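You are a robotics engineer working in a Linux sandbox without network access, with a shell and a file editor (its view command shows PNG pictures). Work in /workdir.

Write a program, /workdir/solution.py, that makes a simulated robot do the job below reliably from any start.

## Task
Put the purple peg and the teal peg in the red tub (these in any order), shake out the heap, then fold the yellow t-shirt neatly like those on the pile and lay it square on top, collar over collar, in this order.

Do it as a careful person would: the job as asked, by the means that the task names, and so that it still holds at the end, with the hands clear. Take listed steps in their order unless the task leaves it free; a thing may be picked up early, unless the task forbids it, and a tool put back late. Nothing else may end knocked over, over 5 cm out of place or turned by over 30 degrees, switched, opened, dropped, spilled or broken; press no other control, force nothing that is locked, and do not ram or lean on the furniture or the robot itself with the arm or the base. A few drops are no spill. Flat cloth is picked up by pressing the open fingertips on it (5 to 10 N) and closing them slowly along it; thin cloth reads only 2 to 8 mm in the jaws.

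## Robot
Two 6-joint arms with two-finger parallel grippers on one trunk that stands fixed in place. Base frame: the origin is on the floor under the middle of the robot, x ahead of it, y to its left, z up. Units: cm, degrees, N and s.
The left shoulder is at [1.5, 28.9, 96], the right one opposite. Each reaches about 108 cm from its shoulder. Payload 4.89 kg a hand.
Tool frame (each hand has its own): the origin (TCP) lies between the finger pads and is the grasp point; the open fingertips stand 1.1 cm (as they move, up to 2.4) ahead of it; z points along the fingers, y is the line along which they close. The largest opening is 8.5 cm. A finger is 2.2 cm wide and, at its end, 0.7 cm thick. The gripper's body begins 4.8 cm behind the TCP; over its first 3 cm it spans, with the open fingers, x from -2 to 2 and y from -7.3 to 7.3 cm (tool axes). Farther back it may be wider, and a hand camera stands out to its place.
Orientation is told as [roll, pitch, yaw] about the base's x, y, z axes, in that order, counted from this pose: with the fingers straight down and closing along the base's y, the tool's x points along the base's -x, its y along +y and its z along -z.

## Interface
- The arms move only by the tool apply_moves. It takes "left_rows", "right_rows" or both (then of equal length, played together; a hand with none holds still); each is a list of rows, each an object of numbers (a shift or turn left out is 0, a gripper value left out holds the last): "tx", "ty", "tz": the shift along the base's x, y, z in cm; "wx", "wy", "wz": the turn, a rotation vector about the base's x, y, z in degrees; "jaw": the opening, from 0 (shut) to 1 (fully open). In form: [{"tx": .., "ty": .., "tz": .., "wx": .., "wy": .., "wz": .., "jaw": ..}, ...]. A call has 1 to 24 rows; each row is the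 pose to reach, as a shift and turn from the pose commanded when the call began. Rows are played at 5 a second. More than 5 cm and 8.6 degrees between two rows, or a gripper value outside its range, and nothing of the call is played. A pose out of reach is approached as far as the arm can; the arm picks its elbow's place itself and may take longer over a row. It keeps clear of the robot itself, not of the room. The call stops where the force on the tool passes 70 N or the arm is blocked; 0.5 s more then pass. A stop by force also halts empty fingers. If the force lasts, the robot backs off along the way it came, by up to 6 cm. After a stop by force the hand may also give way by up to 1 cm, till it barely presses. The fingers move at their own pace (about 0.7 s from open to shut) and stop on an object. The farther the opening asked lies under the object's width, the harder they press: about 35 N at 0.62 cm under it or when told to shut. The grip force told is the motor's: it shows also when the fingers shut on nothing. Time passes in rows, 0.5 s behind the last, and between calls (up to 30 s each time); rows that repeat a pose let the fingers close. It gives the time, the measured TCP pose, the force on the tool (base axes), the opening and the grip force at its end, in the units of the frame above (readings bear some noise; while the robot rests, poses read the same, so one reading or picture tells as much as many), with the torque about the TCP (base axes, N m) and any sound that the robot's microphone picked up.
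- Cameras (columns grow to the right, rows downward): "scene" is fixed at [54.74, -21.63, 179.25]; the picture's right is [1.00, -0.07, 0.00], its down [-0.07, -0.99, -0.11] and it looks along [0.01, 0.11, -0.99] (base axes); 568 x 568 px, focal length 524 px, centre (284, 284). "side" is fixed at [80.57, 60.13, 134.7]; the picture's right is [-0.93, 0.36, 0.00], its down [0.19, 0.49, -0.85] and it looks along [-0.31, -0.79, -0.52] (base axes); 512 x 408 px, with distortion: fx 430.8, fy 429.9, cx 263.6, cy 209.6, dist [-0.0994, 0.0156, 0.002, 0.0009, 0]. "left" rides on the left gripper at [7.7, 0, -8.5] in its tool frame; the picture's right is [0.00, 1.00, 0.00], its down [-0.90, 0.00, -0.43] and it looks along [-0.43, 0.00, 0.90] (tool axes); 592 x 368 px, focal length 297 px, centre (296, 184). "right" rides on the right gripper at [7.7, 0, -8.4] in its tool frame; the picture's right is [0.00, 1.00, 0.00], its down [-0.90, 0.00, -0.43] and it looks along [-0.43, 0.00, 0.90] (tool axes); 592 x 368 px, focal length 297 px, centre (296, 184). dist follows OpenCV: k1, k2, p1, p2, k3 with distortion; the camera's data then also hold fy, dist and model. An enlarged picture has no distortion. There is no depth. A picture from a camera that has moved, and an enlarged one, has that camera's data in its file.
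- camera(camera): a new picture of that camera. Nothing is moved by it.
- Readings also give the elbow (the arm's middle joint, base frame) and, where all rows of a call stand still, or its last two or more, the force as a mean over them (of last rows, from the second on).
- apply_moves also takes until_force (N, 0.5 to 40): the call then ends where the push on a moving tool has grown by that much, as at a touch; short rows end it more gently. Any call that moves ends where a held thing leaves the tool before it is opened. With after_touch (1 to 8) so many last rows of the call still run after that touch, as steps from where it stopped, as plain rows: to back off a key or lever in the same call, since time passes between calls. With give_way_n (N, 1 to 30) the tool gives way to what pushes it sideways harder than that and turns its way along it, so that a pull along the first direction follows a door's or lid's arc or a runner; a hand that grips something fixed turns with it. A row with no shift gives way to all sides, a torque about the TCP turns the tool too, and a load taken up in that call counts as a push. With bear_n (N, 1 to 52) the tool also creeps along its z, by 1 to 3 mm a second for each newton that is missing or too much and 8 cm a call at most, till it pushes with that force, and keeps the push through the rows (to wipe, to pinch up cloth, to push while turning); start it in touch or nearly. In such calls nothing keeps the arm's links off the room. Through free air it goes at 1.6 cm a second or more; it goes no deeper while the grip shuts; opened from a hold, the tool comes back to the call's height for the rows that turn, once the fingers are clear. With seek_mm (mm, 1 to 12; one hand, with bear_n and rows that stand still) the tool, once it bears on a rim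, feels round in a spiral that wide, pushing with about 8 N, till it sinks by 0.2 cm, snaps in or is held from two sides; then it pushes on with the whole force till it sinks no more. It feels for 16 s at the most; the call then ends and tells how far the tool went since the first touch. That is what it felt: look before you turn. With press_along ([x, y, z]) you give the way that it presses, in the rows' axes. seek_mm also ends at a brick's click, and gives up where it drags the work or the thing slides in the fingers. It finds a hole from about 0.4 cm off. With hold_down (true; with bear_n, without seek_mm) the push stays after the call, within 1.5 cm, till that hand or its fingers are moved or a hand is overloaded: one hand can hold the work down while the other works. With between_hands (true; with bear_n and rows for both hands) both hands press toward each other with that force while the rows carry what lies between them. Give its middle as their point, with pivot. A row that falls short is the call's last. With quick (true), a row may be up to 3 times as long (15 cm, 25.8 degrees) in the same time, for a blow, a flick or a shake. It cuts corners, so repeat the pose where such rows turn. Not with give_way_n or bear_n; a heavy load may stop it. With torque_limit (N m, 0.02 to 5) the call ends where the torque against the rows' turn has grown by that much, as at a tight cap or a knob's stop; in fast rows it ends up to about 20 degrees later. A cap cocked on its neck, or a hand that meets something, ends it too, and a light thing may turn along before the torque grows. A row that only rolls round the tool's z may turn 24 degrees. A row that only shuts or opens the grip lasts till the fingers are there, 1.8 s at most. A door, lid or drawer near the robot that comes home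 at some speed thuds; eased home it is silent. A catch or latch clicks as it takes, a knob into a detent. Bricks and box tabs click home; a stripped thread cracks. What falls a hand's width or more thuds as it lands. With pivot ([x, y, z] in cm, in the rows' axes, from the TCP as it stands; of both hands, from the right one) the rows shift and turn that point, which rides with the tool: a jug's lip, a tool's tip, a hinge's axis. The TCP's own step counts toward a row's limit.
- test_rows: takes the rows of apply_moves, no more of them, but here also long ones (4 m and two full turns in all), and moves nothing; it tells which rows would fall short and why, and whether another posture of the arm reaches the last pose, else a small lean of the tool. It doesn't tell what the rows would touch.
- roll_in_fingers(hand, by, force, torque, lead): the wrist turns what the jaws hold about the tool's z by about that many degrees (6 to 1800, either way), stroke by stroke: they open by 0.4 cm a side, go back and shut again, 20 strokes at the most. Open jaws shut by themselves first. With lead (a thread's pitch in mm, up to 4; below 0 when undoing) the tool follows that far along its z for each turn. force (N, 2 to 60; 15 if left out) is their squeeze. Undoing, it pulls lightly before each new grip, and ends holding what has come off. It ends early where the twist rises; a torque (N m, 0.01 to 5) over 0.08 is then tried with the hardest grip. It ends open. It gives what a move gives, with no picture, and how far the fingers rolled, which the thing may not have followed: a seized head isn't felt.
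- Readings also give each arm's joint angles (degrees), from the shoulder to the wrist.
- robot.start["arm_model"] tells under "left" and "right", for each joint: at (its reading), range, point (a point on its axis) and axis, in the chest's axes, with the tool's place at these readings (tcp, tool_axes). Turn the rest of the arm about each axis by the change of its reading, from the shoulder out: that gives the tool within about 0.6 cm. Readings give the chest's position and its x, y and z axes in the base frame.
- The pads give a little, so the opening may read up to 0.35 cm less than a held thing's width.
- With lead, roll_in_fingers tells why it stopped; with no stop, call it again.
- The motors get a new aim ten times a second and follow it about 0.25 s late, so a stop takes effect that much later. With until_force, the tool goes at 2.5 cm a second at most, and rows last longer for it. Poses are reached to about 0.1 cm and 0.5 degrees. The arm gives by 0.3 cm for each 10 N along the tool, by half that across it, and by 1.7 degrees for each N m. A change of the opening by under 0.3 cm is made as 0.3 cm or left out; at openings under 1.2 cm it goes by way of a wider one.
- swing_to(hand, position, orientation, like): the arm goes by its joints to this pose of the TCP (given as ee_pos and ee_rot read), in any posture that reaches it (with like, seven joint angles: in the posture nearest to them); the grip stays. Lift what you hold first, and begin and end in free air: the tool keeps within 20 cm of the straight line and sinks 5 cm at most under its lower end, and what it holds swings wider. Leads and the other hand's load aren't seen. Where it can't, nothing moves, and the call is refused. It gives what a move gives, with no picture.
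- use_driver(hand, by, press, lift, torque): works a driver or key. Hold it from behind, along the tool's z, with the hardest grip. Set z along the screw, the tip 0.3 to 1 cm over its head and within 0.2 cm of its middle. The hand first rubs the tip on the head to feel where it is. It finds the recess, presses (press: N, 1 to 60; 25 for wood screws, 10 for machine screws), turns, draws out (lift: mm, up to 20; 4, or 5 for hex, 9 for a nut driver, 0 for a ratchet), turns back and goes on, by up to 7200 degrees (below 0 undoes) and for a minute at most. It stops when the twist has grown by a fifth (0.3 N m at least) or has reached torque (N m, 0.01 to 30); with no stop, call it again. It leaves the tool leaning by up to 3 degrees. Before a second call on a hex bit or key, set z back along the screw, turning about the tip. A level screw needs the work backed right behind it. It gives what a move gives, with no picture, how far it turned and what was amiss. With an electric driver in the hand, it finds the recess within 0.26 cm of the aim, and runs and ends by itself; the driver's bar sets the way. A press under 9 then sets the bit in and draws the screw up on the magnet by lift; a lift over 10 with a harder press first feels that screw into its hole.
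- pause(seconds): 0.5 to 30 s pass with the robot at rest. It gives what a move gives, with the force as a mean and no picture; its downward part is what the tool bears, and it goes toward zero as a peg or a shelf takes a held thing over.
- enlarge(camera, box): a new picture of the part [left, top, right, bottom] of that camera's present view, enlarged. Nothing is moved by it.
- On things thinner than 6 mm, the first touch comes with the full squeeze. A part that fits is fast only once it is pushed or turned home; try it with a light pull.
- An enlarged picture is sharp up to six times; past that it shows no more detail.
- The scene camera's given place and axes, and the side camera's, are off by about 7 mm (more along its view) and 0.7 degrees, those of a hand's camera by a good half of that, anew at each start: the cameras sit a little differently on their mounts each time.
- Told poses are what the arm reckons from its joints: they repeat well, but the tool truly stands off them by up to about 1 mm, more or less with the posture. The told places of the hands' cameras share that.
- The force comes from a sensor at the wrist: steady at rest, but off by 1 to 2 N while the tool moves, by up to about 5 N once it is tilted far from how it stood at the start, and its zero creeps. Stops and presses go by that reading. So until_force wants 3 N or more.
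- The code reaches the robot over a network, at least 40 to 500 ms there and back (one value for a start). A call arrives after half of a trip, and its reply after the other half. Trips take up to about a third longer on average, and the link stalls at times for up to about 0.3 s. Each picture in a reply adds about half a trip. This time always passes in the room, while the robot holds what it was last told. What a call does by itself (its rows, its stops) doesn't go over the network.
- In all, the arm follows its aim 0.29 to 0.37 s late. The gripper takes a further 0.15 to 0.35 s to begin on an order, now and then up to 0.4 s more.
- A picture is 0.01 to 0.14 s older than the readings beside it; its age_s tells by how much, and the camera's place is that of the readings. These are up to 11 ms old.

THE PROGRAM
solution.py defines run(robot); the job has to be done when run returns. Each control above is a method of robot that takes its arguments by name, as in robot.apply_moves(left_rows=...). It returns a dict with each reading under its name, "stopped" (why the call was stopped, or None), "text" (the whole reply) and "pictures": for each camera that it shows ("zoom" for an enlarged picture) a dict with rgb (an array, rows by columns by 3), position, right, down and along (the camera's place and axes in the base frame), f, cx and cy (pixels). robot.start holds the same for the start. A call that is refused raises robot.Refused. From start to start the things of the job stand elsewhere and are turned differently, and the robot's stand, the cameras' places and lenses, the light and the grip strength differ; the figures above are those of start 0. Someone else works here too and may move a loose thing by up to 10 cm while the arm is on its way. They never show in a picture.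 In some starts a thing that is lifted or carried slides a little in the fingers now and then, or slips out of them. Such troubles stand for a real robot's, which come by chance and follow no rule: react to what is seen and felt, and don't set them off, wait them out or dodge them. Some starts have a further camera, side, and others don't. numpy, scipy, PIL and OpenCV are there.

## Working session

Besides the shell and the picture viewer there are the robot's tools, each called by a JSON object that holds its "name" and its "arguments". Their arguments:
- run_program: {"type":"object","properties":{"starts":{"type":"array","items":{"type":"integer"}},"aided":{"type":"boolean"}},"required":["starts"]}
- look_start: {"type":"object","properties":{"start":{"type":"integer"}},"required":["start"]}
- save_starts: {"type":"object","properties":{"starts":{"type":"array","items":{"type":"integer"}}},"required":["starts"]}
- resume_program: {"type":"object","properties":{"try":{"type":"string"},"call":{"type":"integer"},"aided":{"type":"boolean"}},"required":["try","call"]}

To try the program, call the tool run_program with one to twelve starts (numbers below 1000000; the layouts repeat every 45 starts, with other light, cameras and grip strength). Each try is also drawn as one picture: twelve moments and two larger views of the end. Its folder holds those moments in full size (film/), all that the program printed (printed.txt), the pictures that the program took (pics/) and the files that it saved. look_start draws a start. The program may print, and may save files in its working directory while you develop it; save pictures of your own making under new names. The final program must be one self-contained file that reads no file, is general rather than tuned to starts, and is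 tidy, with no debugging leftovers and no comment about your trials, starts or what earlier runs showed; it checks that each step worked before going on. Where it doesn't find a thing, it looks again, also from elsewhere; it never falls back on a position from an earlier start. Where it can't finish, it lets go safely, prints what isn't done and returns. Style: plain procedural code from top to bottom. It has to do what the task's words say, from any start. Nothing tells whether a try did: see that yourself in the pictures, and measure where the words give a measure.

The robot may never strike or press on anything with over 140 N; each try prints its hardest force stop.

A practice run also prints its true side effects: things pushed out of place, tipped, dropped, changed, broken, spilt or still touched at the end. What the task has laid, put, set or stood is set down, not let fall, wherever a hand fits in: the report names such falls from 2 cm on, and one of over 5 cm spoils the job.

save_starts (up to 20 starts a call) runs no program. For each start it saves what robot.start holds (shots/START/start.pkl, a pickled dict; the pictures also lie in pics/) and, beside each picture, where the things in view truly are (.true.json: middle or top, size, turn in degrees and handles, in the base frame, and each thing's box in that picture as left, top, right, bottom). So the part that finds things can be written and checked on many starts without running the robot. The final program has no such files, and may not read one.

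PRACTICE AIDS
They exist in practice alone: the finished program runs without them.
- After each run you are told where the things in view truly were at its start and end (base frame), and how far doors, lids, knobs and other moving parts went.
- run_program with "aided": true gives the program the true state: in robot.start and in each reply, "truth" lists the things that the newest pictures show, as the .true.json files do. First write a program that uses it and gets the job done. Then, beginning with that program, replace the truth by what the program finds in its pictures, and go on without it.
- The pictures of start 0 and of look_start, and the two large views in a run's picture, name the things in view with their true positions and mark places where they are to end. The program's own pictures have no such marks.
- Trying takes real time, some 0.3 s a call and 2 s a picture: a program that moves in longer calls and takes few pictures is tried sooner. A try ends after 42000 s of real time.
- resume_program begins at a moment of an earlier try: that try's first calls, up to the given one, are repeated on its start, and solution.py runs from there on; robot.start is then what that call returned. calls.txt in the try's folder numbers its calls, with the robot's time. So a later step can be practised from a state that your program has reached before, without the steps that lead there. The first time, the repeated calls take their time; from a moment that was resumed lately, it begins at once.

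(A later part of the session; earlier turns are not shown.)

```bash
cd /workdir; cat src/p/5_cloth.py | sed -n 420,660p
```

```text
            pinch_edge({hand: tip}, outward)
            carry_over({hand: tip}, line, outward, {hand: 2.8})
            shirt, folded = see_folded(front_up=False)
    return shirt, folded


def turn_over():
    """Lifts the folded shirt by the corners of its last fold and lays it down front up, turned so that the
    right one of these corners points toward the pile."""
    shirt, folded = tuck_in()
    axis, length = folded["axis"], folded["length"]
    edge, facing = find_site(covering([(-2, 10), (length + LAY_DRAG, 10)]),
                             [("left", (3, -6.5), 91), ("right", (3, 6.5), 88), ("right", (length - 4, 6.5), 88)],
                             FLIP_ANGLES, state["pile"]["middle"] + [-18, 34])
    turn = wrap(angle_of(-facing) - angle_of(axis))
    pinch_edge({hand: end_grip(shirt, folded, SIDE[hand]) for hand in HANDS}, axis, turn, FOLD_OPENING, 0.15)
    start, span = (state["left"][:2] + state["right"][:2]) / 2, hand_span() + 0.3
    yaws = {hand: state[hand][3] for hand in HANDS}
    wishes = [pair(start + ahead * axis, axis, span, height, yaws) for ahead, height in ((1, 7), (4, 17), (4, length + 4))]
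    across = edge + (length + LAY_DRAG + 1) * facing - start - 4 * axis
    wishes += [pair(start + 4 * axis + share * across, heading(angle_of(axis) + share * turn), span, length + 4,
                    {hand: yaws[hand] + share * turn for hand in HANDS}, -share * LAY_LEAN) for share in (0.33, 0.67, 1)]
    wishes += [pair(edge + ahead * facing, -facing, span, height, {hand: yaws[hand] + turn for hand in HANDS}, -LAY_LEAN)
               for ahead, height in ((length / 2 + LAY_DRAG + 1, length / 2 + 2.5), (LAY_DRAG + 4, 4), (3, 1.6))]
    goals = with_leans(wishes)
    note("flip", turn, goals[5], goals[-1])  #dev
    move(*goals[:6], pace=3.0)
    check_grip(HANDS)
    move(*goals[6:], pace=2.2)
    check_grip(HANDS)
    release(dict.fromkeys(HANDS, -2.5 * facing), 3.5)
    state.update(shirt=edge + length / 2 * facing, collar=facing)


def held_corner(grip, folded):
    """Where a grip on the last fold ends up after the pinch, as (ahead, to the left) of the shirt's middle."""
    return axes_of(folded["axis"]) @ (grip - folded["middle"]) + [FOLD_OPENING - EDGE_CLEARANCE - 0.3, 0]


def drag_path(corner, axis, goal, new_axis):
    """A way for the right hand, which holds this corner, along which the trailing shirt swings from one axis
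    to the other. Returns its places, how far the shirt has turned at each, and the way that it pulls at last."""
    start, lever = state["right"][:2], corner - [DRAG_CENTRE, 0]
    first, last = [unit(lever) @ axes_of(each) for each in (axis, new_axis)]
    trail = (lever @ lever + DRAG_SPREAD ** 2) / np.linalg.norm(lever)
    ends = start - trail * first, goal - trail * last
    pulls = np.linalg.norm(goal - start) * np.linspace(0.1, 0.8, 12)
    share = np.linspace(0, 1, 49)[:, None]
    paths = []
    for out in pulls:
        for into in pulls:
            second, third = ends[0] + out * first, ends[1] - into * last
            near = (1 - share) ** 2 * ends[0] + 2 * share * (1 - share) * second + share ** 2 * third
            far = (1 - share) ** 2 * second + 2 * share * (1 - share) * third + share ** 2 * ends[1]
            paths.append(within_reach("right", near + share * (far - near) + trail * unit(far - near), DRAG_REACH))
    paths = np.array(paths)
    headings = np.tile(first, paths.shape[:2] + (1,))
    for step in range(1, len(share)):
        headings[:, step] = unit(paths[:, step] - paths[:, step - 1] + trail * headings[:, step - 1])
    slant = np.degrees(np.arccos(np.clip((unit(np.diff(paths, axis=1)) * headings[:, 1:]).sum(-1), -1, 1)))
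    miss = np.degrees(np.linalg.norm(headings[:, -1] - last, axis=1))
    reach = reach_to("right", paths).max(1)
    hook = np.maximum(slant[:, -8:].max(1) - 50, 0)
    best = ((miss ** 2 + hook ** 2) / 4 + (slant.max(1) / 15) ** 2 + slant[:, -8:].mean(1) / 10
            + np.maximum(reach - 100, 0) / 5).argmin()
    note("path miss", miss[best], "slant", slant[best].max(), slant[best, -1], "reach", reach[best])  #dev
    return paths[best, ::2], wrap(angle_of(headings[best, ::2].T) - angle_of(first)), last


def drag_poses(places, turns, yaw, lean, floor):
    """Poses that draw the pinched corner through the places: high enough to clear the pile's edge, and at last
    down to a floor of this height. The hand's yaw and lean turn with the shirt."""
    pile, wishes = state["pile"], []
    for place, turn in zip(places, turns):
        outside = (abs(axes_of(pile["axis"]) @ (place - pile["middle"])) - [pile["length"] / 2, pile["width"] / 2]).max()
        height = min(np.interp(outside, (6, 9 + DRAG_LIFT), (pile["height"] + DRAG_LIFT, 5)),
                     floor + 1.6 + DRAG_DESCENT * np.linalg.norm(places[-1] - place))
        wishes.append({"right": pose(place, height, yaw + turn, lean @ axes_of(heading(turn)))})
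    return with_leans(wishes)


def drag(poses, pace=3.0):
    """Draws the pinched corner through the poses and notes where that leaves the shirt."""
    yaw = state["right"][3]
    trouble = play(rows_through(poses, pace))
    state["collar"] = heading(angle_of(state["collar"]) + state["right"][3] - yaw)
    state["shirt"] = state["right"][:2] + (7, 6) @ axes_of(state["collar"])
    if trouble or not hold_cloth(["right"]):
        raise Missed(trouble or "the cloth slipped out of the fingers")


def trailing_error(expected, axis):
    """By how many degrees, about the right hand, the middle of the shirt's collar half lies off its expected place."""
    travel(choose({"left": viewpoints(expected, 42, -55)}))
    points = cells(find_shirt([photograph("left")], 1.0)[0])
    seen = points[points @ axis > np.percentile(points @ axis, 99.5) - 11].mean(0)
    return wrap(angle_of(seen - state["right"][:2]) - angle_of(expected - state["right"][:2]))


def draw_onto_pile():
    """Pinches the right corner of the last fold and draws the shirt by it up onto the pile. The hand pinches
    with a lean, so that righting it raises the other corner too. Near the end the left hand looks how the
    shirt trails, and the rest of the way is bent to set it straight."""
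    shirt, folded = see_folded(front_up=True)
    axis, pile = folded["axis"], state["pile"]
    for inset in np.arange(2.3, 5.5, 0.5):
        grip = end_grip(shirt, folded, -1, inset)
        corner = held_corner(grip, folded)
        goal = pile["middle"] + (corner - OVERSHOOT) @ axes_of(pile["axis"])
        if reach_to("right", goal) < MAX_REACH:
            break
    note("inset", inset)  #dev
    turn = wrap(angle_of(pile["axis"]) - angle_of(axis))
    pinch_edge({"right": grip}, axis, turn, FOLD_OPENING, 0.15, -CORNER_PITCH * left_of(axis))
    yaw, lean = state["right"][3], (12, -DRAG_PITCH) @ axes_of(axis)
    places, turns, last = drag_path(corner, axis, goal, pile["axis"])
    to_go = np.linalg.norm(places - goal, axis=1)
    stop = max(abs(to_go - LOOK_DISTANCE).argmin(), 2)
    note("drag", corner, goal, "held", state["right"], "stop", places[stop], turns[stop], turns[-1], to_go[stop])  #dev
    drag(drag_poses(places, turns, yaw, lean, pile["height"])[:stop + 1])

    collar_half = (folded["middle"] + (folded["length"] / 2 - 5.5) * axis - places[0]) @ axes_of(heading(turns[stop]))
    error = trailing_error(places[stop] + collar_half, heading(angle_of(axis) + turns[stop]))
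    wanted = (HEADING_AIM - error - 1.5 * (turns[-1] - turn)) / TURN_PER_SWERVE
    swerve = np.clip(wanted, *SWERVES)
    note("DRAG", state["right"], "error", error, "miss", turns[-1] - turn, "swerve", swerve); snap("drag", n=1)  #dev
    shares = np.array([0.85, 0.65, 0.45, 0.33, 0.22, 0.11, 0])
    rest = np.column_stack([np.interp(-shares * to_go[stop], -to_go[stop:], each[stop:]) for each in (*places.T, turns)])
    bend = np.interp(shares, (0, 0.35, 0.7, 1), (0, 1, 1, 0))[:, None] * swerve * left_of(-last)
    cramped = np.interp(reach_to("right", places).max(), (DRAG_REACH - 2, DRAG_REACH), (0, 1))
    bend += cramped * (OVERSHOOT[0] - CRAMPED_OVERSHOOT) * (1 - shares)[:, None] * pile["axis"]
    bend += np.clip(swerve - wanted, 0, 3.5) * ASKEW_SHIFT @ axes_of(pile["axis"])
    way = within_reach("right", rest[:, :2] + bend, DRAG_REACH)
    drag(drag_poses(way, rest[:, 2], yaw, lean, pile["height"]), 4.9)
    note("END", state["right"])  #dev
    release({"right": 2.0 * last}, 4.0)


def see_stack():
    """The cells of the shirt on the pile. Where the top of the pile has been drawn along, its new place is noted."""
    pile, pictures = state["pile"], pile_pictures()
    shirt = find_folded(pictures, pile["height"] + 1.2)
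    below = agreed([from_above(picture, pile["height"] - 1.0) for picture in pictures], "blue", 0.6)
    for showing in patches(below & (distance_from(shirt) < 10), 10)[:1]:
        drawn = np.percentile((cells(showing) - pile["middle"]) @ pile["axis"], 0.5) + (pile["length"] + COLLAR_STAND) / 2
        pile["middle"] = pile["middle"] + min(drawn + 0.5, 0) * np.array([1, 0.4]) @ axes_of(pile["axis"])
        note("drawn", drawn)  #dev
    note("laid", measure_shirt(shirt, pile["axis"])); snap("laid", shirt)  #dev
    return shirt


def laid_edges(shirt):
    """Where the laid shirt begins and ends, as (ahead, to the left) of the pile's middle."""
    pile = state["pile"]
    return np.percentile((cells(shirt) - pile["middle"]) @ axes_of(pile["axis"]).T, (0.3, 99.7), axis=0)


def best_tug(shirt):
    """The tug at the left (1) or right (-1) corner of the last fold that would set the laid shirt squarest
    on the pile, as (side, back, outward), or None if none is worth it."""
    axis = state["pile"]["axis"]
    skew = wrap(angle_of(measure_shirt(shirt, axis)["axis"]) - angle_of(axis))
    error = np.array([*laid_edges(shirt).mean(0), skew - USUAL_SKEW])
    costs = {None: ((error * ERROR_WEIGHTS) ** 2).sum() - LEAST_GAIN}
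    for side in SIDE.values():
        for back in np.arange(1.2, 7.6, 0.2):
            for outward in np.arange(-0.3 * back, 6.6, 0.25):
                remaining = error + (back - PLEAT_SLACK, outward) @ TUG_EFFECT * (1, side, side)
                costs[side, back, outward] = ((remaining * ERROR_WEIGHTS) ** 2).sum() + 0.03 * back ** 2
    note("error", error, min(costs, key=costs.get), costs[None] + LEAST_GAIN, min(costs.values()))  #dev
    return min(costs, key=costs.get)


def tug_corner(shirt, side, back, outward):
    """Pinches a corner of the laid shirt's last fold and draws it out."""
    pile = state["pile"]
    laid = measure_shirt(shirt, pile["axis"])
    pinch_edge({"right": end_grip(shirt, laid, side, 2.3)}, laid["axis"], 0, FOLD_OPENING, pile["height"] + 0.35)
    held, way = state["right"], (-back, side * outward) @ axes_of(pile["axis"])
    places = within_reach("right", held[:2] + np.outer((0.4, 1), way))
    drag(drag_poses(places, (0, 0), held[3], held[4:6], pile["height"]), 1.5)
    note("TUG", side, np.array([back, outward]), held, state["right"])  #dev
    release({"right": 2.0 * unit(way)}, 4.0)


def square_up():
    """Tugs at the laid shirt while that helps to square it with the pile, and checks its edges."""
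    shirt = see_stack()
    for _ in range(3):
        tug = best_tug(shirt)
        if tug is None:
            break
        try:
            tug_corner(shirt, *tug)
        except Mishap as missed:
            note("MISSED", missed)  #dev
            let_go()
        shirt = see_stack()
    pile = state["pile"]
    misfit = abs(abs(laid_edges(shirt)) - [pile["length"] / 2, pile["width"] / 2] - PILE_ROUNDING).max()
    note("misfit", misfit, laid_edges(shirt).ravel())  #dev
    if misfit > TOLERANCE:
        raise GiveUp("an edge of the shirt lies %.1f cm off the pile's" % misfit)


def run(robot):
    state.clear()
    state.update(robot=robot, reply=robot.start, obstacles=[])
    variant()  #dev
    state.update({hand: measured_pose(hand, 0) for hand in HANDS})
    left_to_do = ["put the pegs in the tub", "shake out the heap", "fold the t-shirt", "lay it square on the pile"]
    try:
        pictures = survey()
        snap("survey")  #dev
        put_pegs_in_tub(pictures)
        left_to_do.pop(0)
        study_pile(pictures)
        find_shirt(pictures, 2.0)
        map_table(pictures + look(state["shirt"] - [8, 0]))
        shirt, frame = shake_out()
        left_to_do.pop(0)
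        fold_hem_up(fold_sides(shirt, frame), frame["axis"])
        left_to_do.pop(0)
        persist(turn_over)
        locate_pile()
        persist(draw_onto_pile)
        square_up()
        left_to_do.pop(0)
    except (Mishap, GiveUp, robot.Refused, ValueError, IndexError) as trouble:
        note("TROUBLE", trouble, __import__("traceback").format_exc()); fixed_shots("trouble")  #dev
        let_go()
        print("Not done: %s (%s)." % (", ".join(left_to_do), trouble))
```

```bash
cd /workdir; cat src/p/2_arm.py; cat src/dev.py
```

```text
# ---------------------------------------------------------------- the arms

def pose(place, height, yaw, lean=(0, 0), opening=0.0):
    """A pose at a height over the table."""
    return np.array([place[0], place[1], state["table"] + height, yaw, lean[0], lean[1], opening], float)


def shifted(start, by=(0, 0), up=0.0, opening=None):
    moved = start + np.array([by[0], by[1], up, 0, 0, 0, 0])
    if opening is not None:
        moved[6] = opening
    return moved


def tool_axes(poses):
    zero = np.zeros(len(poses))
    lean = Rotation.from_rotvec(np.radians(np.column_stack([poses[:, 5], -poses[:, 4], zero])))
    roll = Rotation.from_rotvec(np.radians(np.column_stack([zero, zero, poses[:, 3]])))
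    return (lean * roll).as_matrix() @ FINGERS_DOWN


def finger_shortening(opening):
    """How far the fingertips draw back as the jaws open."""
    return 5.7 - np.sqrt(5.7 ** 2 - (opening / 2 - 0.5) ** 2)


def turned_pose(tips, turn, near_yaw, opening):
    """The pose of a hand that is turned so from pointing straight down."""
    fingers = turn.apply([0, 0, -1])
    lean = unit(fingers[:2]) * np.degrees(np.arccos(np.clip(-fingers[2], -1, 1)))
    roll = Rotation.from_rotvec(np.radians([lean[1], -lean[0], 0])).inv() * turn
    return np.array([*tips, near_yaw + wrap(np.degrees(roll.as_rotvec()[2]) - near_yaw), *lean, opening])


def measured_pose(hand, near_yaw):
    reply = state["reply"]
    turn = Rotation.from_euler("xyz", reply[hand + "_ee_rot"], degrees=True)
    tips = reply[hand + "_ee_pos"] + turn.apply([0, 0, -FINGER_LENGTH])
    return turned_pose(tips, turn, near_yaw, min(reply[hand + "_width"], FULL_OPENING))


def arm_balls(hand, poses):
    """For each pose: the middles of the balls that cover the arm, and by how many cm it is
    out of reach or too near the table and the things on it."""
    axes = tool_axes(poses)
    fingers = axes[:, :, 2]
    flange = poses[:, :3] - TOOL_LENGTH * fingers - ARM_FOOT[hand]
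    distance = np.maximum(np.hypot(flange[:, 0], flange[:, 1]), WRIST_OFFSET)
    bearing = np.arctan2(flange[:, 1], flange[:, 0]) + SIDE[hand] * np.arcsin(WRIST_OFFSET / distance)
    normal = np.column_stack([-np.sin(bearing), np.cos(bearing), 0 * bearing])
    inward = -SIDE[hand] * normal
    link = unit(np.cross(fingers, normal))
    wrist = flange - WRIST_LINK * link - WRIST_OFFSET * inward
    stretch = np.linalg.norm(wrist, axis=1, keepdims=True)
    along = (UPPER_ARM ** 2 - FOREARM ** 2 + stretch ** 2) / (2 * stretch)
    elbow = unit(wrist) * along + np.cross(unit(wrist), normal) * np.sqrt(np.maximum(UPPER_ARM ** 2 - along ** 2, 0))
    knuckle = axes[:, :, 1] * (2.0 + 0.32 * poses[:, 6:])
    parts = np.stack([elbow, wrist - elbow, inward, link, fingers, axes[:, :, 0], knuckle], 1)
    balls = ARM_FOOT[hand] + BALLS[:, :7] @ parts

    roll = np.arctan2((axes[:, :, 1] * link).sum(1), (axes[:, :, 1] * np.cross(link, fingers)).sum(1))
    strain = np.maximum(stretch[:, 0] - MAX_STRETCH, 0) * 3 + np.maximum(np.degrees(abs(roll)) - MAX_ROLL, 0)
    low = balls[:, LOW_BALLS]
    gap = np.full(low.shape[:2], 99.0)
    for height, distances in state["obstacles"]:
        above = np.maximum(low[..., 2] - state["table"] - height, 0)
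        gap = np.minimum(gap, np.hypot(np.maximum(map_value(distances, low), 0), above))
    return balls, strain + np.maximum(BALLS[LOW_BALLS, 7] + 0.6 - gap, 0).max(1)


def reach_to(hand, places):
    return np.linalg.norm(places - ARM_FOOT[hand][:2], axis=-1)


def within_reach(hand, places, radius=MAX_REACH):
    """The places, drawn toward the arm's foot where they lie too far from it."""
    foot = ARM_FOOT[hand][:2]
    return foot + (places - foot) * np.minimum(radius / reach_to(hand, places), 1)[..., None]


def overlap(balls, other_balls):
    """By how many cm the two arms come too near each other."""
    gaps = np.linalg.norm(balls[:, :, None] - other_balls[:, None], axis=-1) - BALLS[:, 7, None] - BALLS[:, 7]
    return np.maximum(-gaps.min((1, 2)), 0)


def choose(options):
    """From each hand's (poses, costs), the cheapest poses that are in reach and clear."""
    wanted = list(options)
    options = {hand: options.get(hand, (state[hand][None], np.zeros(1))) for hand in HANDS}
    balls, costs, strains, best = {}, {}, {}, {}
    for hand, (poses, cost) in options.items():
        balls[hand], strains[hand] = arm_balls(hand, poses)
        costs[hand] = cost + 40 * strains[hand]
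        best[hand] = costs[hand].argmin()
    for weight in (0.3, 1, 4, 30):
        if not overlap(*[balls[hand][best[hand]][None] for hand in HANDS])[0]:
            break
        for hand, other in (HANDS, HANDS[::-1]):
            few = np.argsort(costs[hand])[:250]
            best[hand] = few[(costs[hand][few] + weight * overlap(balls[hand][few], balls[other][best[other]][None])).argmin()]
    tight(options, balls, strains, best)  #dev
    return {hand: options[hand][0][best[hand]] for hand in wanted}


def leaning(wish, before=None):
    """Options for choose: the wished pose with any lean, the nearer the wish and the pose before the cheaper."""
    steps = np.arange(-70, 71, 5.0)
    poses = np.tile(wish, (len(steps) ** 2, 1))
    poses[:, 4:6] += np.stack(np.meshgrid(steps, steps), -1).reshape(-1, 2)
    poses = poses[np.hypot(poses[:, 4], poses[:, 5]) <= 75]
    cost = ((poses[:, 4:6] - wish[4:6]) ** 2).sum(1) / 400
    if before is not None:
        cost += ((poses[:, 4:6] - before[4:6]) ** 2).sum(1) / 600
    return poses, cost


def pitched(place, height, yaws, opening, lean=(0, 0)):
    """Options for choose: poses with both fingertips at a height, the nearer the wished lean the cheaper."""
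    poses = np.array([pose(place + 0.6 * np.sin(np.radians(2 * pitch)) * heading(yaw),
                           height + 1.1 * abs(np.sin(np.radians(pitch))), yaw, pitch * heading(yaw), opening)
                      for yaw in yaws for pitch in range(-44, 61, 4)])
    return poses, ((poses[:, 4:6] - lean) ** 2).sum(1) / 400 + (wrap(poses[:, 3] - yaws[0], 180) / 15) ** 2 + abs(poses[:, 3]) / 1e4


def with_leans(wishes):
    """A run of wished poses, each given the lean that keeps it in reach and clear."""
    goals, before = [], state
    for wish in wishes:
        before = choose({hand: leaning(wish[hand], before.get(hand)) for hand in wish})
        goals.append(before)
    return goals


def tcp_and_turn(poses):
    axes = tool_axes(poses)
    return poses[:, :3] - FINGER_LENGTH * axes[:, :, 2], Rotation.from_matrix(axes)


def rows_through(goals, pace=4.5):
    """Each hand's poses, one for each row, on straight legs through the goals."""
    now = {hand: state[hand] for hand in HANDS if any(hand in goal for goal in goals)}
    rows = {hand: [] for hand in now}
    for goal in goals:
        count = 1
        for hand in goal:
            places, turns = tcp_and_turn(np.linspace(now[hand], goal[hand], 9))
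            step = np.linalg.norm(np.diff(places, axis=0), axis=1).max() / pace
            turn = np.degrees((turns[1:] * turns[:-1].inv()).magnitude()).max() / 8.2
            count = max(count, int(np.ceil(8 * max(step, turn))))
        for hand in now:
            leg = np.linspace(now[hand], goal.get(hand, now[hand]), count + 1)[1:]
            leg[:, 6] = leg[-1, 6]
            rows[hand] += list(leg)
            now[hand] = leg[-1]
    return {hand: np.array(poses) for hand, poses in rows.items()}


def play(rows, **options):
    """Plays the rows. Returns why they ended early, or None."""
    for first in range(0, len(next(iter(rows.values()))), 24):
        arguments = {}
        for hand in rows:
            poses = np.vstack([state[hand], rows[hand][first:first + 24]])
            places, turns = tcp_and_turn(poses)
            steps = np.hstack([places[1:] - places[0], np.degrees((turns[1:] * turns[0].inv()).as_rotvec())])
            arguments[hand + "_rows"] = [dict(zip(("tx", "ty", "tz", "wx", "wy", "wz"), step)) for step in steps.tolist()]
            for row, was, opening in zip(arguments[hand + "_rows"], poses[:, 6], poses[1:, 6]):
                if opening != was:
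                    row["jaw"] = float(opening / FULL_OPENING)
            state[hand] = poses[-1]
        reply = state["reply"] = state["robot"].apply_moves(**arguments, **options)
        brief(reply, len(poses) - 1, options)  #dev
        reached = {hand: measured_pose(hand, state[hand][3]) for hand in rows}
        trouble = reply["stopped"]
        if not trouble and any(np.linalg.norm(reached[hand][:3] - state[hand][:3]) > 1.5 for hand in rows):
            trouble = "a hand fell short of its goal"
        if trouble:
            for hand in rows:
                gripping = state[hand][6] < 1.4 and reached[hand][6] < 2.4
                state[hand] = shifted(reached[hand], opening=state[hand][6] if gripping else None)
            return trouble
    return None


def move(*goals, pace=4.5):
    trouble = play(rows_through(goals, pace))
    if trouble:
        raise Mishap(trouble)


def tightness(rows):
    """The worst want of reach or room along the rows, in cm."""
    shapes = [arm_balls(hand, rows.get(hand, state[hand][None])) for hand in HANDS]
    return (overlap(shapes[0][0], shapes[1][0]) + shapes[0][1] + shapes[1][1]).max()


def parked(hand):
    return np.array([52, 36 * SIDE[hand], state["table"] + 38, 0, 0, 0, state[hand][6]])


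def raised(poses):
    """The poses lifted to the height at which hands cross the table."""
    return choose({hand: leaning(shifted(low, up=max(state["table"] + CRUISE - low[2], 0))) for hand, low in poses.items()})


def travel(goal):
    """Takes hands up, across the table and down to the goal, by a way that keeps the arms apart."""
    start, above = raised({hand: state[hand] for hand in goal}), raised(goal)
    ways = [[above]]
    for hand in goal:
        aside = shifted(start[hand], (0, 12 * SIDE[hand]))
        ways += [[{hand: above[hand]}, above], [{hand: aside}, above], [{**above, hand: parked(hand)}, above]]
    ways.append([{hand: parked(hand) for hand in goal}, above])
    ways = [distinct([start, *way, goal]) for way in ways]
    if ways[0]:
        move(*min(ways, key=lambda way: round(tightness(rows_through(way)), 1) + 0.01 * len(way)))


def distinct(goals):
    """The goals without those that change nothing."""
    now, kept = {hand: state[hand] for hand in HANDS}, []
    for goal in goals:
        if any(abs(goal[hand] - now[hand]).max() > 0.01 for hand in goal):
            kept.append(goal)
            now.update(goal)
    return kept


def feel(above, depth):
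    """Lowers the shut right hand from a pose until it touches. Returns the height of what it touched."""
    travel({"left": parked("left"), "right": above})
    if not play(rows_through([{"right": shifted(above, up=-depth)}], 2.0), until_force=4):
        raise GiveUp("nothing was felt where a top was seen")
    touched = state["right"][2] - 0.7 * np.sin(np.radians(np.hypot(*above[4:6])))
    move({"right": above})
    return touched


def holds(hand):
    return state[hand][6] < 1.4 and state["reply"][hand + "_width"] > HELD_WIDTH


def hold_cloth(hands):
    return all(holds(hand) and state["reply"][hand + "_width"] < THICKEST_CLOTH for hand in hands)


def check_grip(hands):
    if not hold_cloth(hands):
        raise Mishap("the cloth slipped out of the fingers")




# ---- development hooks
import os, time, pickle, sys
_LOG = open('log.txt', 'a'); _D = {'pics': [], 'n': 0, 't0': time.time(), 'truth': None}
np.set_printoptions(precision=1, suppress=True, linewidth=250)
def _fmt(x):
    if isinstance(x, dict): return '{' + ' '.join('%s:%s' % (k, _fmt(v)) for k, v in x.items() if k != 'cells') + '}'
    if isinstance(x, (list, tuple)): return '[' + ' '.join(_fmt(v) for v in x) + ']'
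    if isinstance(x, (float, np.floating)): return '%.4g' % x
    if isinstance(x, np.ndarray) and x.shape == (2,) and abs(np.linalg.norm(x) - 1) < 1e-3: return '<%.1f>' % angle_of(x)
    return str(x)
def note(*a): _LOG.write(' '.join(_fmt(x) for x in a) + '\n'); _LOG.flush()
def _caller():
    f = sys._getframe(2); names = []
    while f and len(names) < 2:
        if f.f_code.co_name not in ('play', 'move', 'choose', 'with_leans', '<listcomp>', '<dictcomp>'): names.append(f.f_code.co_name)
        f = f.f_back
    return '<'.join(names)
def brief(r, n, options):
    extra = [l for l in r['text'].split('\n') if l and not l.startswith(('clock', 'left_', 'right_', 'chest')) and 'joints allow' not in l]
    note('  .', _caller(), 'n%d' % n, options or '', 'clk', r['clock'], 'real %.0f' % (time.time() - _D['t0']),
         *['| %s F%s w%.2f' % (measured_pose(h, state[h][3])[:6], np.array(r[h + '_contact_force']), r[h + '_width']) for h in HANDS], r['stopped'] or '', extra or '')
def tight(options, balls, strains, best):
    o = overlap(*[balls[h][best[h]][None] for h in HANDS])[0]; s = [strains[h][best[h]] for h in HANDS]
    if o > 0.3 or max(s) > 0.3: note('  TIGHT', _caller(), 'overlap', o, 'strain', s, *[options[h][0][best[h]] for h in HANDS])
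class _Spy:
    def __init__(s, robot): s.r = robot; s.Refused = robot.Refused
    def __getattr__(s, k): return getattr(s.r, k)
    def camera(s, camera):
        r = s.r.camera(camera=camera)
        if r.get('truth'): _D['truth'] = {**(_D['truth'] or {}), **{t['name']: t for t in r['truth']}}
        return r
def keep(cam, picture): _D['pics'] = _D['pics'][-3:] + [(cam, dict(picture), state['reply'].get(cam + '_width'))]
def snap(tag, mask=None, n=2):
    _D['n'] += 1; t = (_D['truth'] or {}).get('yellow t-shirt')
    if t and tag not in ('peg', 'tub', 'pegs', 'pile'): note('TRUTH', tag, {k: v for k, v in t.items() if k not in ('name', 'box', 'corners')})
    pickle.dump({'pics': _D['pics'][-n:], 'truth': _D['truth'], 'mask': None if mask is None else np.packbits(mask), 'table': state['table'],
                 'hands': {h: state[h] for h in HANDS}, 'pile': {k: v for k, v in state.get('pile', {}).items() if k != 'cells'}}, open('%02d_%s.pkl' % (_D['n'], tag), 'wb'))
def _shots(tag, cams):
    _D['truth'] = {k: v for k, v in (_D['truth'] or {}).items() if k != 'yellow t-shirt'}
    for c in cams: keep(c, state['robot'].camera(camera=c)['pictures'][c])
    snap(tag, n=len(cams))
def hand_shots(tag, hands):
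    if tag in SHOTS: _shots(tag + 'H', list(hands))
def fixed_shots(tag):
    if tag in SHOTS: _shots(tag + 'F', [c for c in ('side', 'scene') if c in state['robot'].start['pictures']][:2])
SHOTS = ('trouble',)
def start_number(): return int(os.getcwd().split('start')[-1].split('_')[0])
def variant():
    state['robot'] = _Spy(state['robot'])
    v = VARIANTS.get(start_number(), {}); globals().update(v); note('variant', v)
_find_site = find_site
def find_site(footprint, reached, angles, wish):
    o, a = _find_site(footprint, reached, angles, wish); _D['n'] += 1
    im = np.dstack([np.clip(state['room'] * 20 + 128, 0, 255).astype('u1')] * 3); im[state['room'] < 0, 2] = 0
    for h, d in state["obstacles"][-1:]: im[abs(d) < 0.3] = (255, 0, 255)
    for p in o + np.array(footprint) @ np.array([a, left_of(a)]): cv2.circle(im, tuple(int(v) for v in ((p - MAP_CORNER) / CELL)[::-1]), 2, (0, 0, 255), -1)
    cv2.imwrite('%02d_site.png' % _D['n'], np.rot90(im)); return o, a
FORCE_REDO = 0
FORCE_AGAIN = 0
FORCE_WRAP = 0
MAX_CLOCK = 440
FORCE_DROP = 0
_brief = brief
def brief(r, n, options):
    global MAX_CLOCK
    _brief(r, n, options)
    if r['clock'] > MAX_CLOCK: MAX_CLOCK = 1e9; raise GiveUp('dev clock')
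_hang = hang_and_shake
def hang_and_shake(*a):
    global FORCE_DROP
    y = _hang(*a)
    if FORCE_DROP:
        FORCE_DROP -= 1; move({'right': shifted(state['right'], opening=4.0)}); raise Mishap('forced drop')
    return y
```

```bash
cd /workdir; cat src/p/3_see.py src/p/4_pegs.py
```

```text
# ---------------------------------------------------------------- seeing

def tints(rgb):
    """Redness, yellowness and brightness of each pixel, as logarithms relative to the table's wood."""
    level = np.log(cv2.GaussianBlur(rgb.astype(np.float32), (0, 0), 0.7) + 6)
    tint = np.dstack([level[..., 0] - level[..., 1], level[..., 1] - level[..., 2], level[..., 1]])
    wood = (abs(tint[..., 0] - 0.2) < 0.15) & (abs(tint[..., 1] - 0.35) < 0.16) & (tint[..., 2] > 4.6)
    if wood.mean() < 0.01:
        return tint - np.float32([0.17, 0.32, 5.15])
    wood &= tint[..., 1] > np.percentile(tint[wood][:, 1], 80) - 0.08
    return tint - np.median(tint[wood], 0)


def coloured(tint, colour):
    red, yellow, bright = np.moveaxis(tint, -1, 0)
    if colour == "wood":
        return (abs(red) < 0.16) & (yellow > -0.115) & (yellow < 0.25) & (bright > -0.9)
    if colour == "yellow":
        return (abs(red) < 0.25) & (yellow >= np.clip(0.15 - 0.4 * bright, 0.15, 0.25)) & (bright > -1.8)
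    if colour == "red":
        return (red > 0.36) & (yellow > -0.4) & (bright > -2.2)
    if colour == "purple":
        return (red > 0.0) & (yellow < -0.62) & (bright > -1.8)
    if colour == "teal":
        return (red < -0.68) & (yellow > -0.48) & (bright > -1.0)
    if colour == "blue":
        return (red < -0.28) & (yellow < -0.42) & (bright > -1.3)
    return (abs(red) < 0.3) & (yellow < -0.15) & (bright > -0.3)


def photograph(hand):
    """A picture from a hand's camera, with its tints. The part that the fingers may hide is blanked."""
    picture = dict(state["robot"].camera(camera=hand)["pictures"][hand])
    keep(hand, picture)  #dev
    picture["tint"] = tints(picture["rgb"])
    rows, columns = np.indices(picture["rgb"].shape[:2])
    between_fingers = (state["reply"][hand + "_width"] / 2 - 1.0) / 10.8
    low = (rows - picture["cy"]) / picture["f"] > 0.13
    picture["tint"][low & (abs(columns - picture["cx"]) / picture["f"] > between_fingers)] = np.nan
    return picture


def from_above(picture, height, every=1):
    """The picture's tints on the map, for things at this height over the table. Unseen cells are NaN."""
    places = MAP[::every, ::every]
    rays = np.dstack([places, np.full(places.shape[:2], state["table"] + height)]) - picture["position"]
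    right, down, depth = np.moveaxis(rays @ np.column_stack([picture[axis] for axis in ("right", "down", "along")]), -1, 0)
    scale = picture["f"] / np.maximum(depth, 1e-3)
    columns, rows = np.clip(picture["cx"] + right * scale, -9, 9999), np.clip(picture["cy"] + down * scale, -9, 9999)
    return cv2.remap(picture["tint"], columns.astype(np.float32), rows.astype(np.float32), cv2.INTER_LINEAR,
                     borderValue=(np.nan,) * 3)


def blurred(layer, radius):
    return cv2.GaussianBlur(layer.astype(np.float32), (0, 0), radius / CELL)


def agreed(views, colour, share=0.5):
    """The cells that have the colour in this share of the views that show them."""
    votes = blurred(sum(coloured(view, colour) for view in views), 0.35)
    return votes > share * blurred(sum(np.isfinite(view[..., 0]) for view in views), 0.35) + 1e-3


def distance_from(mask):
    return cv2.distanceTransform((~mask).astype(np.uint8), cv2.DIST_L2, 5) * CELL


def closed(mask, radius):
    """The mask with its gaps of this radius filled."""
    return distance_from(distance_from(mask) > radius) > radius


def patches(mask, least_area):
    """The mask's connected patches with their holes filled, largest first."""
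    contours = cv2.findContours(mask.astype(np.uint8), cv2.RETR_EXTERNAL, cv2.CHAIN_APPROX_SIMPLE)[0]
    contours = [contour for contour in contours if cv2.contourArea(contour) * CELL ** 2 >= least_area]
    return [cv2.drawContours(np.zeros(mask.shape, np.uint8), [contour], 0, 1, -1) > 0
            for contour in sorted(contours, key=cv2.contourArea, reverse=True)]


def hull(mask):
    corners = cv2.convexHull(cv2.findNonZero(mask.astype(np.uint8)))
    return cv2.fillConvexPoly(np.zeros(mask.shape, np.uint8), corners, 1) > 0


def viewpoints(place, height, direction, slant=25):
    """Options for choose: poses whose camera, at this height, looks at the place along a direction."""
    poses = []
    slants = np.arange(slant, 56, 3.0)
    for each in slants:
        view = pose(place - height * np.tan(np.radians(each)) * heading(direction), height, direction,
                    (each - 16) * heading(direction), FULL_OPENING)
        view[:3] -= tool_axes(view[None])[0] @ [7.7, 0, -8.5 - FINGER_LENGTH]
        poses.append(view)
    return np.array(poses), (slants - slant) / 10


def look(place, height=58):
    """Pictures of the place from both hands."""
    travel(choose({hand: viewpoints(place, height, -33 * SIDE[hand]) for hand in HANDS}))
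    return [photograph(hand) for hand in HANDS]


def seen_free(views, blur):
    """The cells at which any view shows the bare table or the shirt."""
    return np.any([blurred(coloured(view, "wood") | coloured(view, "yellow"), blur) > 0.5 for view in views], 0)


def map_table(pictures):
    """Notes the table top, the room that is free for cloth, and the things that the hands must clear."""
    views = [from_above(picture, 0) for picture in pictures]
    free = seen_free(views, 0.6)
    for shirt in patches(agreed(views, "yellow", 0.3), 60):
        free |= hull(shirt) & (distance_from(shirt) < 3)
    for tub in patches(agreed([from_above(picture, 2.8) for picture in pictures], "red", 0.3), 40):
        free &= ~tub
    largest = patches(free, 500)
    if not largest:
        raise Mishap("the table is not in view")
    state["top"] = hull(largest[0])
    state["room"] = distance_from(~free) - distance_from(free)
    unseen = np.all([np.isnan(view[..., 0]) for view in views], 0)
    things = ~free & (distance_from(unseen | ~state["top"]) > 1.5)
    low = distance_from(agreed(views, "red", 0.3)) < 2.5
    middling = distance_from(agreed(views, "blue", 0.3)) < 6
    state["obstacles"] = [(0.0, distance_from(state["top"]))]
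    for height, part in ((3.2, things & low), (4.5, things & middling)):
        found = patches(part, 40)
        if found:
            state["obstacles"].append((height, distance_from(np.any(found, 0))))
    state["elbow room"] = np.full(free.shape, 99.0)
    solid = ~seen_free([from_above(picture, RIM_HEIGHT) for picture in pictures], 0.4)
    for tall in patches(things & ~low & ~middling, 40):
        if distance_from(~state["top"])[tall].max() > 8:
            for rim in [tall] + patches(solid & (distance_from(tall) < 6), 40):
                state["elbow room"] = np.minimum(state["elbow room"], distance_from(rim) - RIM_MARGIN)
    state["obstacles"].append((RIM_HEIGHT + 0.5, state["elbow room"]))


def survey():
    """Finds the table, its height by sight and then by touch, and returns the middle of the work."""
    state["table"] = min(state[hand][2] for hand in HANDS) - 28
    travel({hand: np.array([46, 20 * SIDE[hand] - 4, 128, -15 * SIDE[hand], 5, -2 * SIDE[hand], FULL_OPENING])
            for hand in HANDS})
    pictures = [photograph(hand) for hand in HANDS]
    heights, mismatch = np.arange(-22, 22, 0.5), []
    for height in heights:
        first, second = [from_above(picture, height, 3) for picture in pictures]
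        both = np.isfinite(first[..., 0] + second[..., 0])
        differ = sum(coloured(first, colour) != coloured(second, colour) for colour in ("wood", "red", "purple", "teal"))
        mismatch.append(differ[both].mean() if both.any() else 9)
    state["table"] += heights[ndimage.gaussian_filter1d(np.array(mismatch), 1.5).argmin()]
    note("table by sight", state["table"])  #dev
    map_table(pictures)

    bare = np.all([~coloured(from_above(picture, 0), "yellow") for picture in pictures], 0) & (state["room"] > 0)
    ease = np.minimum(distance_from(~bare), 8) - 0.05 * np.linalg.norm(MAP - [65, -10], axis=-1)
    spot = MAP.reshape(-1, 2)[ease.argmax()]
    state["table"] = feel(pose(spot, 4, 0), 9)
    note("table by touch", state["table"], spot)  #dev
    map_table(pictures)
    return pictures


def find_shirt(pictures, height, share=0.5):
    """The shirt's cells on the map and the views that they were taken from."""
    views = [from_above(picture, height) for picture in pictures]
    found = patches(closed(agreed(views, "yellow", share), 0.8), 60)
    if not found:
        raise Mishap("the shirt is not in view")
    state["shirt"] = cells(found[0]).mean(0)
    return found[0], views


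def find_folded(pictures, height):
    """The folded shirt's cells, with those of its print, which may lie along its edge."""
    shirt, views = find_shirt(pictures, height)
    away = distance_from(hull(shirt))
    votes = 0
    for view in views:
        pale = coloured(view, "white") & (state["elbow room"] > 2) & (away < 6)
        painted = pale & (view[..., 2] > view[pale, 2].max(initial=0.25) - 0.35)
        cloth = (away < 11) & (blurred(coloured(view, "yellow") | painted, 0.2) > 0.5)
        votes += sum(patches(closed(cloth, 1.8), 60)[:1])
    return patches(blurred(votes + 0.1 * shirt, 0.5) > len(views) / 2, 60)[0]


def print_area(shirt, views, colours):
    """How many square cm of the shirt show these colours of its print."""
    inside = (distance_from(~hull(shirt)) > 0.8) & (state["elbow room"] > 3)
    return sum((agreed(views, colour, 0.4) & inside).sum() for colour in colours) * CELL ** 2


def measure_shirt(shirt, axis):
    """The frame of a shirt, spread or folded, whose collar lies along about this axis: the middle of its
    lower edge, its axis, and the body's width and length."""
    points = cells(shirt)
    low, high = np.percentile(points @ axis, (1, 99))
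    high = min(low + 19, high - 3.5)
    edges = [edge_line(points, side * left_of(axis), (low + 2.5) * axis, high * axis) for side in (1, -1)]
    left = unit(edges[0][1] - edges[1][1])
    axis = -left_of(left)
    middle = (edges[0][0] + edges[1][0]) / 2
    width = (edges[0][0] - edges[1][0]) @ left
    origin = middle - np.median(outline(points - middle, -axis, np.linspace(-0.4, 0.4, 9) * width)) * axis
    length = np.sort(outline(points - origin, axis, np.arange(-8, 9, 2)))[-3]
    return {"origin": origin, "axis": axis, "width": width, "length": length, "middle": origin + length / 2 * axis,
            "area": len(points) * CELL ** 2}


def find_pile(pictures):
    for picture in pictures:
        found = patches(coloured(from_above(picture, 3), "blue") & (distance_from(state["top"]) < 3), 60)
        if found:
            return {"middle": cells(found[0]).mean(0), "height": 4.0}
    return None


def pile_pictures():
    """Pictures of the pile from two sides."""
    place, pictures = state["pile"]["middle"], []
    for direction in (-42, 42):
        direction += angle_of(place - ARM_FOOT["right"][:2])
        travel({"left": parked("left"), **choose({"right": viewpoints(place, 40, direction)})})
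        pictures.append(photograph("right"))
    return pictures


def collar_end(pictures, folded, height):
    """The direction, along the rectangle of a folded shirt, of the end at which its collar shows."""
    brightness = np.nanmean([from_above(picture, height)[..., 2] for picture in pictures] + [MAP[..., 0] * 0], 0)
    detail = abs(blurred(brightness, 0.25) - blurred(brightness, 0.8))
    along = (MAP - folded["middle"]) @ folded["axis"]
    central = abs((MAP - folded["middle"]) @ left_of(folded["axis"])) < 5.5
    ahead, behind = [detail[central & (abs(end * along - folded["length"] / 2 + 4.7) < 2.3)].mean() for end in (1, -1)]
    note("collar detail", round(ahead, 4), round(behind, 4))  #dev
    return folded["axis"] * (1 if ahead > behind else -1)


def measure_pile(pictures, height):
    """The frame of the pile's top shirt."""
    views = [from_above(picture, height - 1.0) for picture in pictures]
    found = patches(agreed(views, "blue", 0.6) & (distance_from(state["top"]) < 5), 150)
    if not found:
        raise Mishap("the pile is not in view")
    axis = collar_end(pictures, rectangle(cells(found[0])), height - 0.5)
    frame = measure_shirt(found[0], axis)
    return {**frame, "middle": frame["middle"] + COLLAR_STAND / 2 * frame["axis"], "height": height}


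def locate_pile():
    """Looks at the pile until it is found where it was expected. Returns the last pictures."""
    for _ in range(3):
        pictures = pile_pictures()
        before, state["pile"] = state["pile"], measure_pile(pictures, state["pile"]["height"])
        note("pile", state["pile"]); snap("pile")  #dev
        if np.linalg.norm(state["pile"]["middle"] - before["middle"]) < 5:
            break
    return pictures


def study_pile(pictures):
    """Finds the pile, feels its height and measures its top shirt."""
    state["pile"] = search(find_pile, pictures, "pile")
    pictures = locate_pile()
    spot = state["pile"]["middle"] - 3 * unit(state["pile"]["middle"] - ARM_FOOT["right"][:2])
    height = feel(choose({"right": leaning(pose(spot, 11, 90))})["right"], 10) - state["table"]
    state["pile"] = measure_pile(pictures, height)
    note("pile felt", state["pile"])  #dev


# ---------------------------------------------------------------- the pegs

def find_thing(pictures, colour, height, lengths, widths):
    """The rectangle of a thing of this colour and size on the table, or None."""
    for picture in pictures:
        view = from_above(picture, height)
        mask = coloured(view, colour) & (distance_from(state["top"]) < lengths[0] / 2)
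        for shirt in patches(coloured(view, "yellow"), 60):
            mask &= ~hull(shirt)
        for patch in patches(closed(mask, 0.5), 3):
            thing = rectangle(cells(patch))
            whole = np.isfinite(view[distance_from(patch) < 0.8]).all()
            if whole and lengths[0] < thing["length"] < lengths[1] and widths[0] < thing["width"] < widths[1]:
                return thing
    return None


def find_peg(pictures, colour):
    return find_thing(pictures, colour, 1.0, (6, 11.5), (0.8, 4.5))


def find_tub(pictures):
    return find_thing(pictures, "red", 2.6, (12, 19), (6.5, 13))


def search(finder, pictures, name):
    """What the finder makes of the pictures; failing that, of new ones from all over the table."""
    thing = finder(pictures)
    top = cells(state["top"])
    near = top[np.linalg.norm(top, axis=1) < 105].mean(0)
    for offset in ((0, 0), (-15, 0), (0, -22), (0, 22), (12, -10)):
        if thing is not None:
            break
        thing = finder(look(near + offset, 52))
    if thing is None:
        raise GiveUp("the %s was not found" % name)
    return thing


def in_tub(peg, tub):
    offset = peg["middle"] - tub["middle"]
    return (abs(offset @ tub["axis"]) < tub["length"] / 2 - 2.5
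            and abs(offset @ left_of(tub["axis"])) < tub["width"] / 2 - 0.8)


def nearer_hand(place):
    return min(HANDS, key=lambda hand: reach_to(hand, place))


def home_in(hand, thing, finder, height, opening):
    """Hovers over a thing and looks again until it is found right below the hand."""
    other = HANDS[1 - HANDS.index(hand)]
    for _ in range(4):
        wish = pose(thing["middle"], height, wrap(angle_of(thing["axis"]), 180), opening=opening)
        travel({other: parked(other), **choose({hand: leaning(wish)})})
        seen = finder([photograph(hand)])
        if seen is None:
            travel(choose({hand: leaning(pose(thing["middle"] - [8, 0], 32, 0, opening=opening))}))
            seen = finder([photograph(hand)])
            if seen is None:
                break
        elif np.linalg.norm(seen["middle"] - thing["middle"]) < 2.5:
            return seen
        thing = seen
    raise Mishap("a thing is no longer where it was seen")


def put_peg_in_tub(colour, peg, tub, corner):
    hand = nearer_hand(peg["middle"])
    peg = home_in(hand, peg, lambda pictures: find_peg(pictures, colour), 9, 5.5)
    note(colour, peg); snap("peg")  #dev
    yaw = state[hand][3] + wrap(angle_of(peg["axis"]) - state[hand][3], 180)
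    grasp = choose({hand: pitched(peg["middle"], 0.3, [yaw], 5.5)})[hand]
    move({hand: shifted(grasp, up=2.5)})
    if play(rows_through([{hand: grasp}], 1.0), until_force=8):
        raise Mishap("the fingers came down on something")
    move({hand: shifted(grasp, opening=1.3)})
    move({hand: shifted(state[hand], up=8)})
    if not 1.4 < state["reply"][hand + "_width"] < 2.4:
        raise Mishap("the peg is not in the fingers")

    tub = home_in(hand, tub, find_tub, 19, 1.3)
    note("tub", tub); snap("tub")  #dev
    axis = tub["axis"] * np.sign(tub["axis"] @ heading(state[hand][3]))
    spot = tub["middle"] + corner * (1.5 * left_of(axis) + 1.8 * axis)
    over = pose(spot, 4.5, state[hand][3] + wrap(angle_of(axis) - state[hand][3]), opening=1.3)
    move({hand: over})
    play(rows_through([{hand: shifted(over, up=-3.8)}], 1.0), until_force=5)
    if state[hand][2] - state["table"] > 3.0:
        raise Mishap("the peg does not go into the tub")
    move({hand: shifted(state[hand], opening=2.6)})
    move({hand: shifted(over, up=14.5, opening=2.6)})
    return [photograph(hand)]


def put_pegs_in_tub(pictures):
    tub = search(find_tub, pictures, "red tub")
    pegs = {colour: search(lambda new: find_peg(new, colour), pictures, colour + " peg") for colour in ("purple", "teal")}
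    for _ in range(6):
        outside = [colour for colour in pegs if not in_tub(pegs[colour], tub)]
        if not outside:
            return
        for colour in outside:
            try:
                put_peg_in_tub(colour, pegs[colour], tub, 1 if colour == "purple" else -1)
            except Mishap as mishap:
                note("MISHAP", mishap)  #dev
                let_go()
                break
        pictures = look(np.mean([tub["middle"]] * 2 + [peg["middle"] for peg in pegs.values()], 0), 52)
        tub = search(find_tub, pictures, "red tub")
        pegs = {colour: search(lambda new: find_peg(new, colour), pictures, colour + " peg") for colour in pegs}
        note("pegs", [in_tub(peg, tub) for peg in pegs.values()]); snap("pegs")  #dev
    raise GiveUp("a peg would not go into the tub")
```

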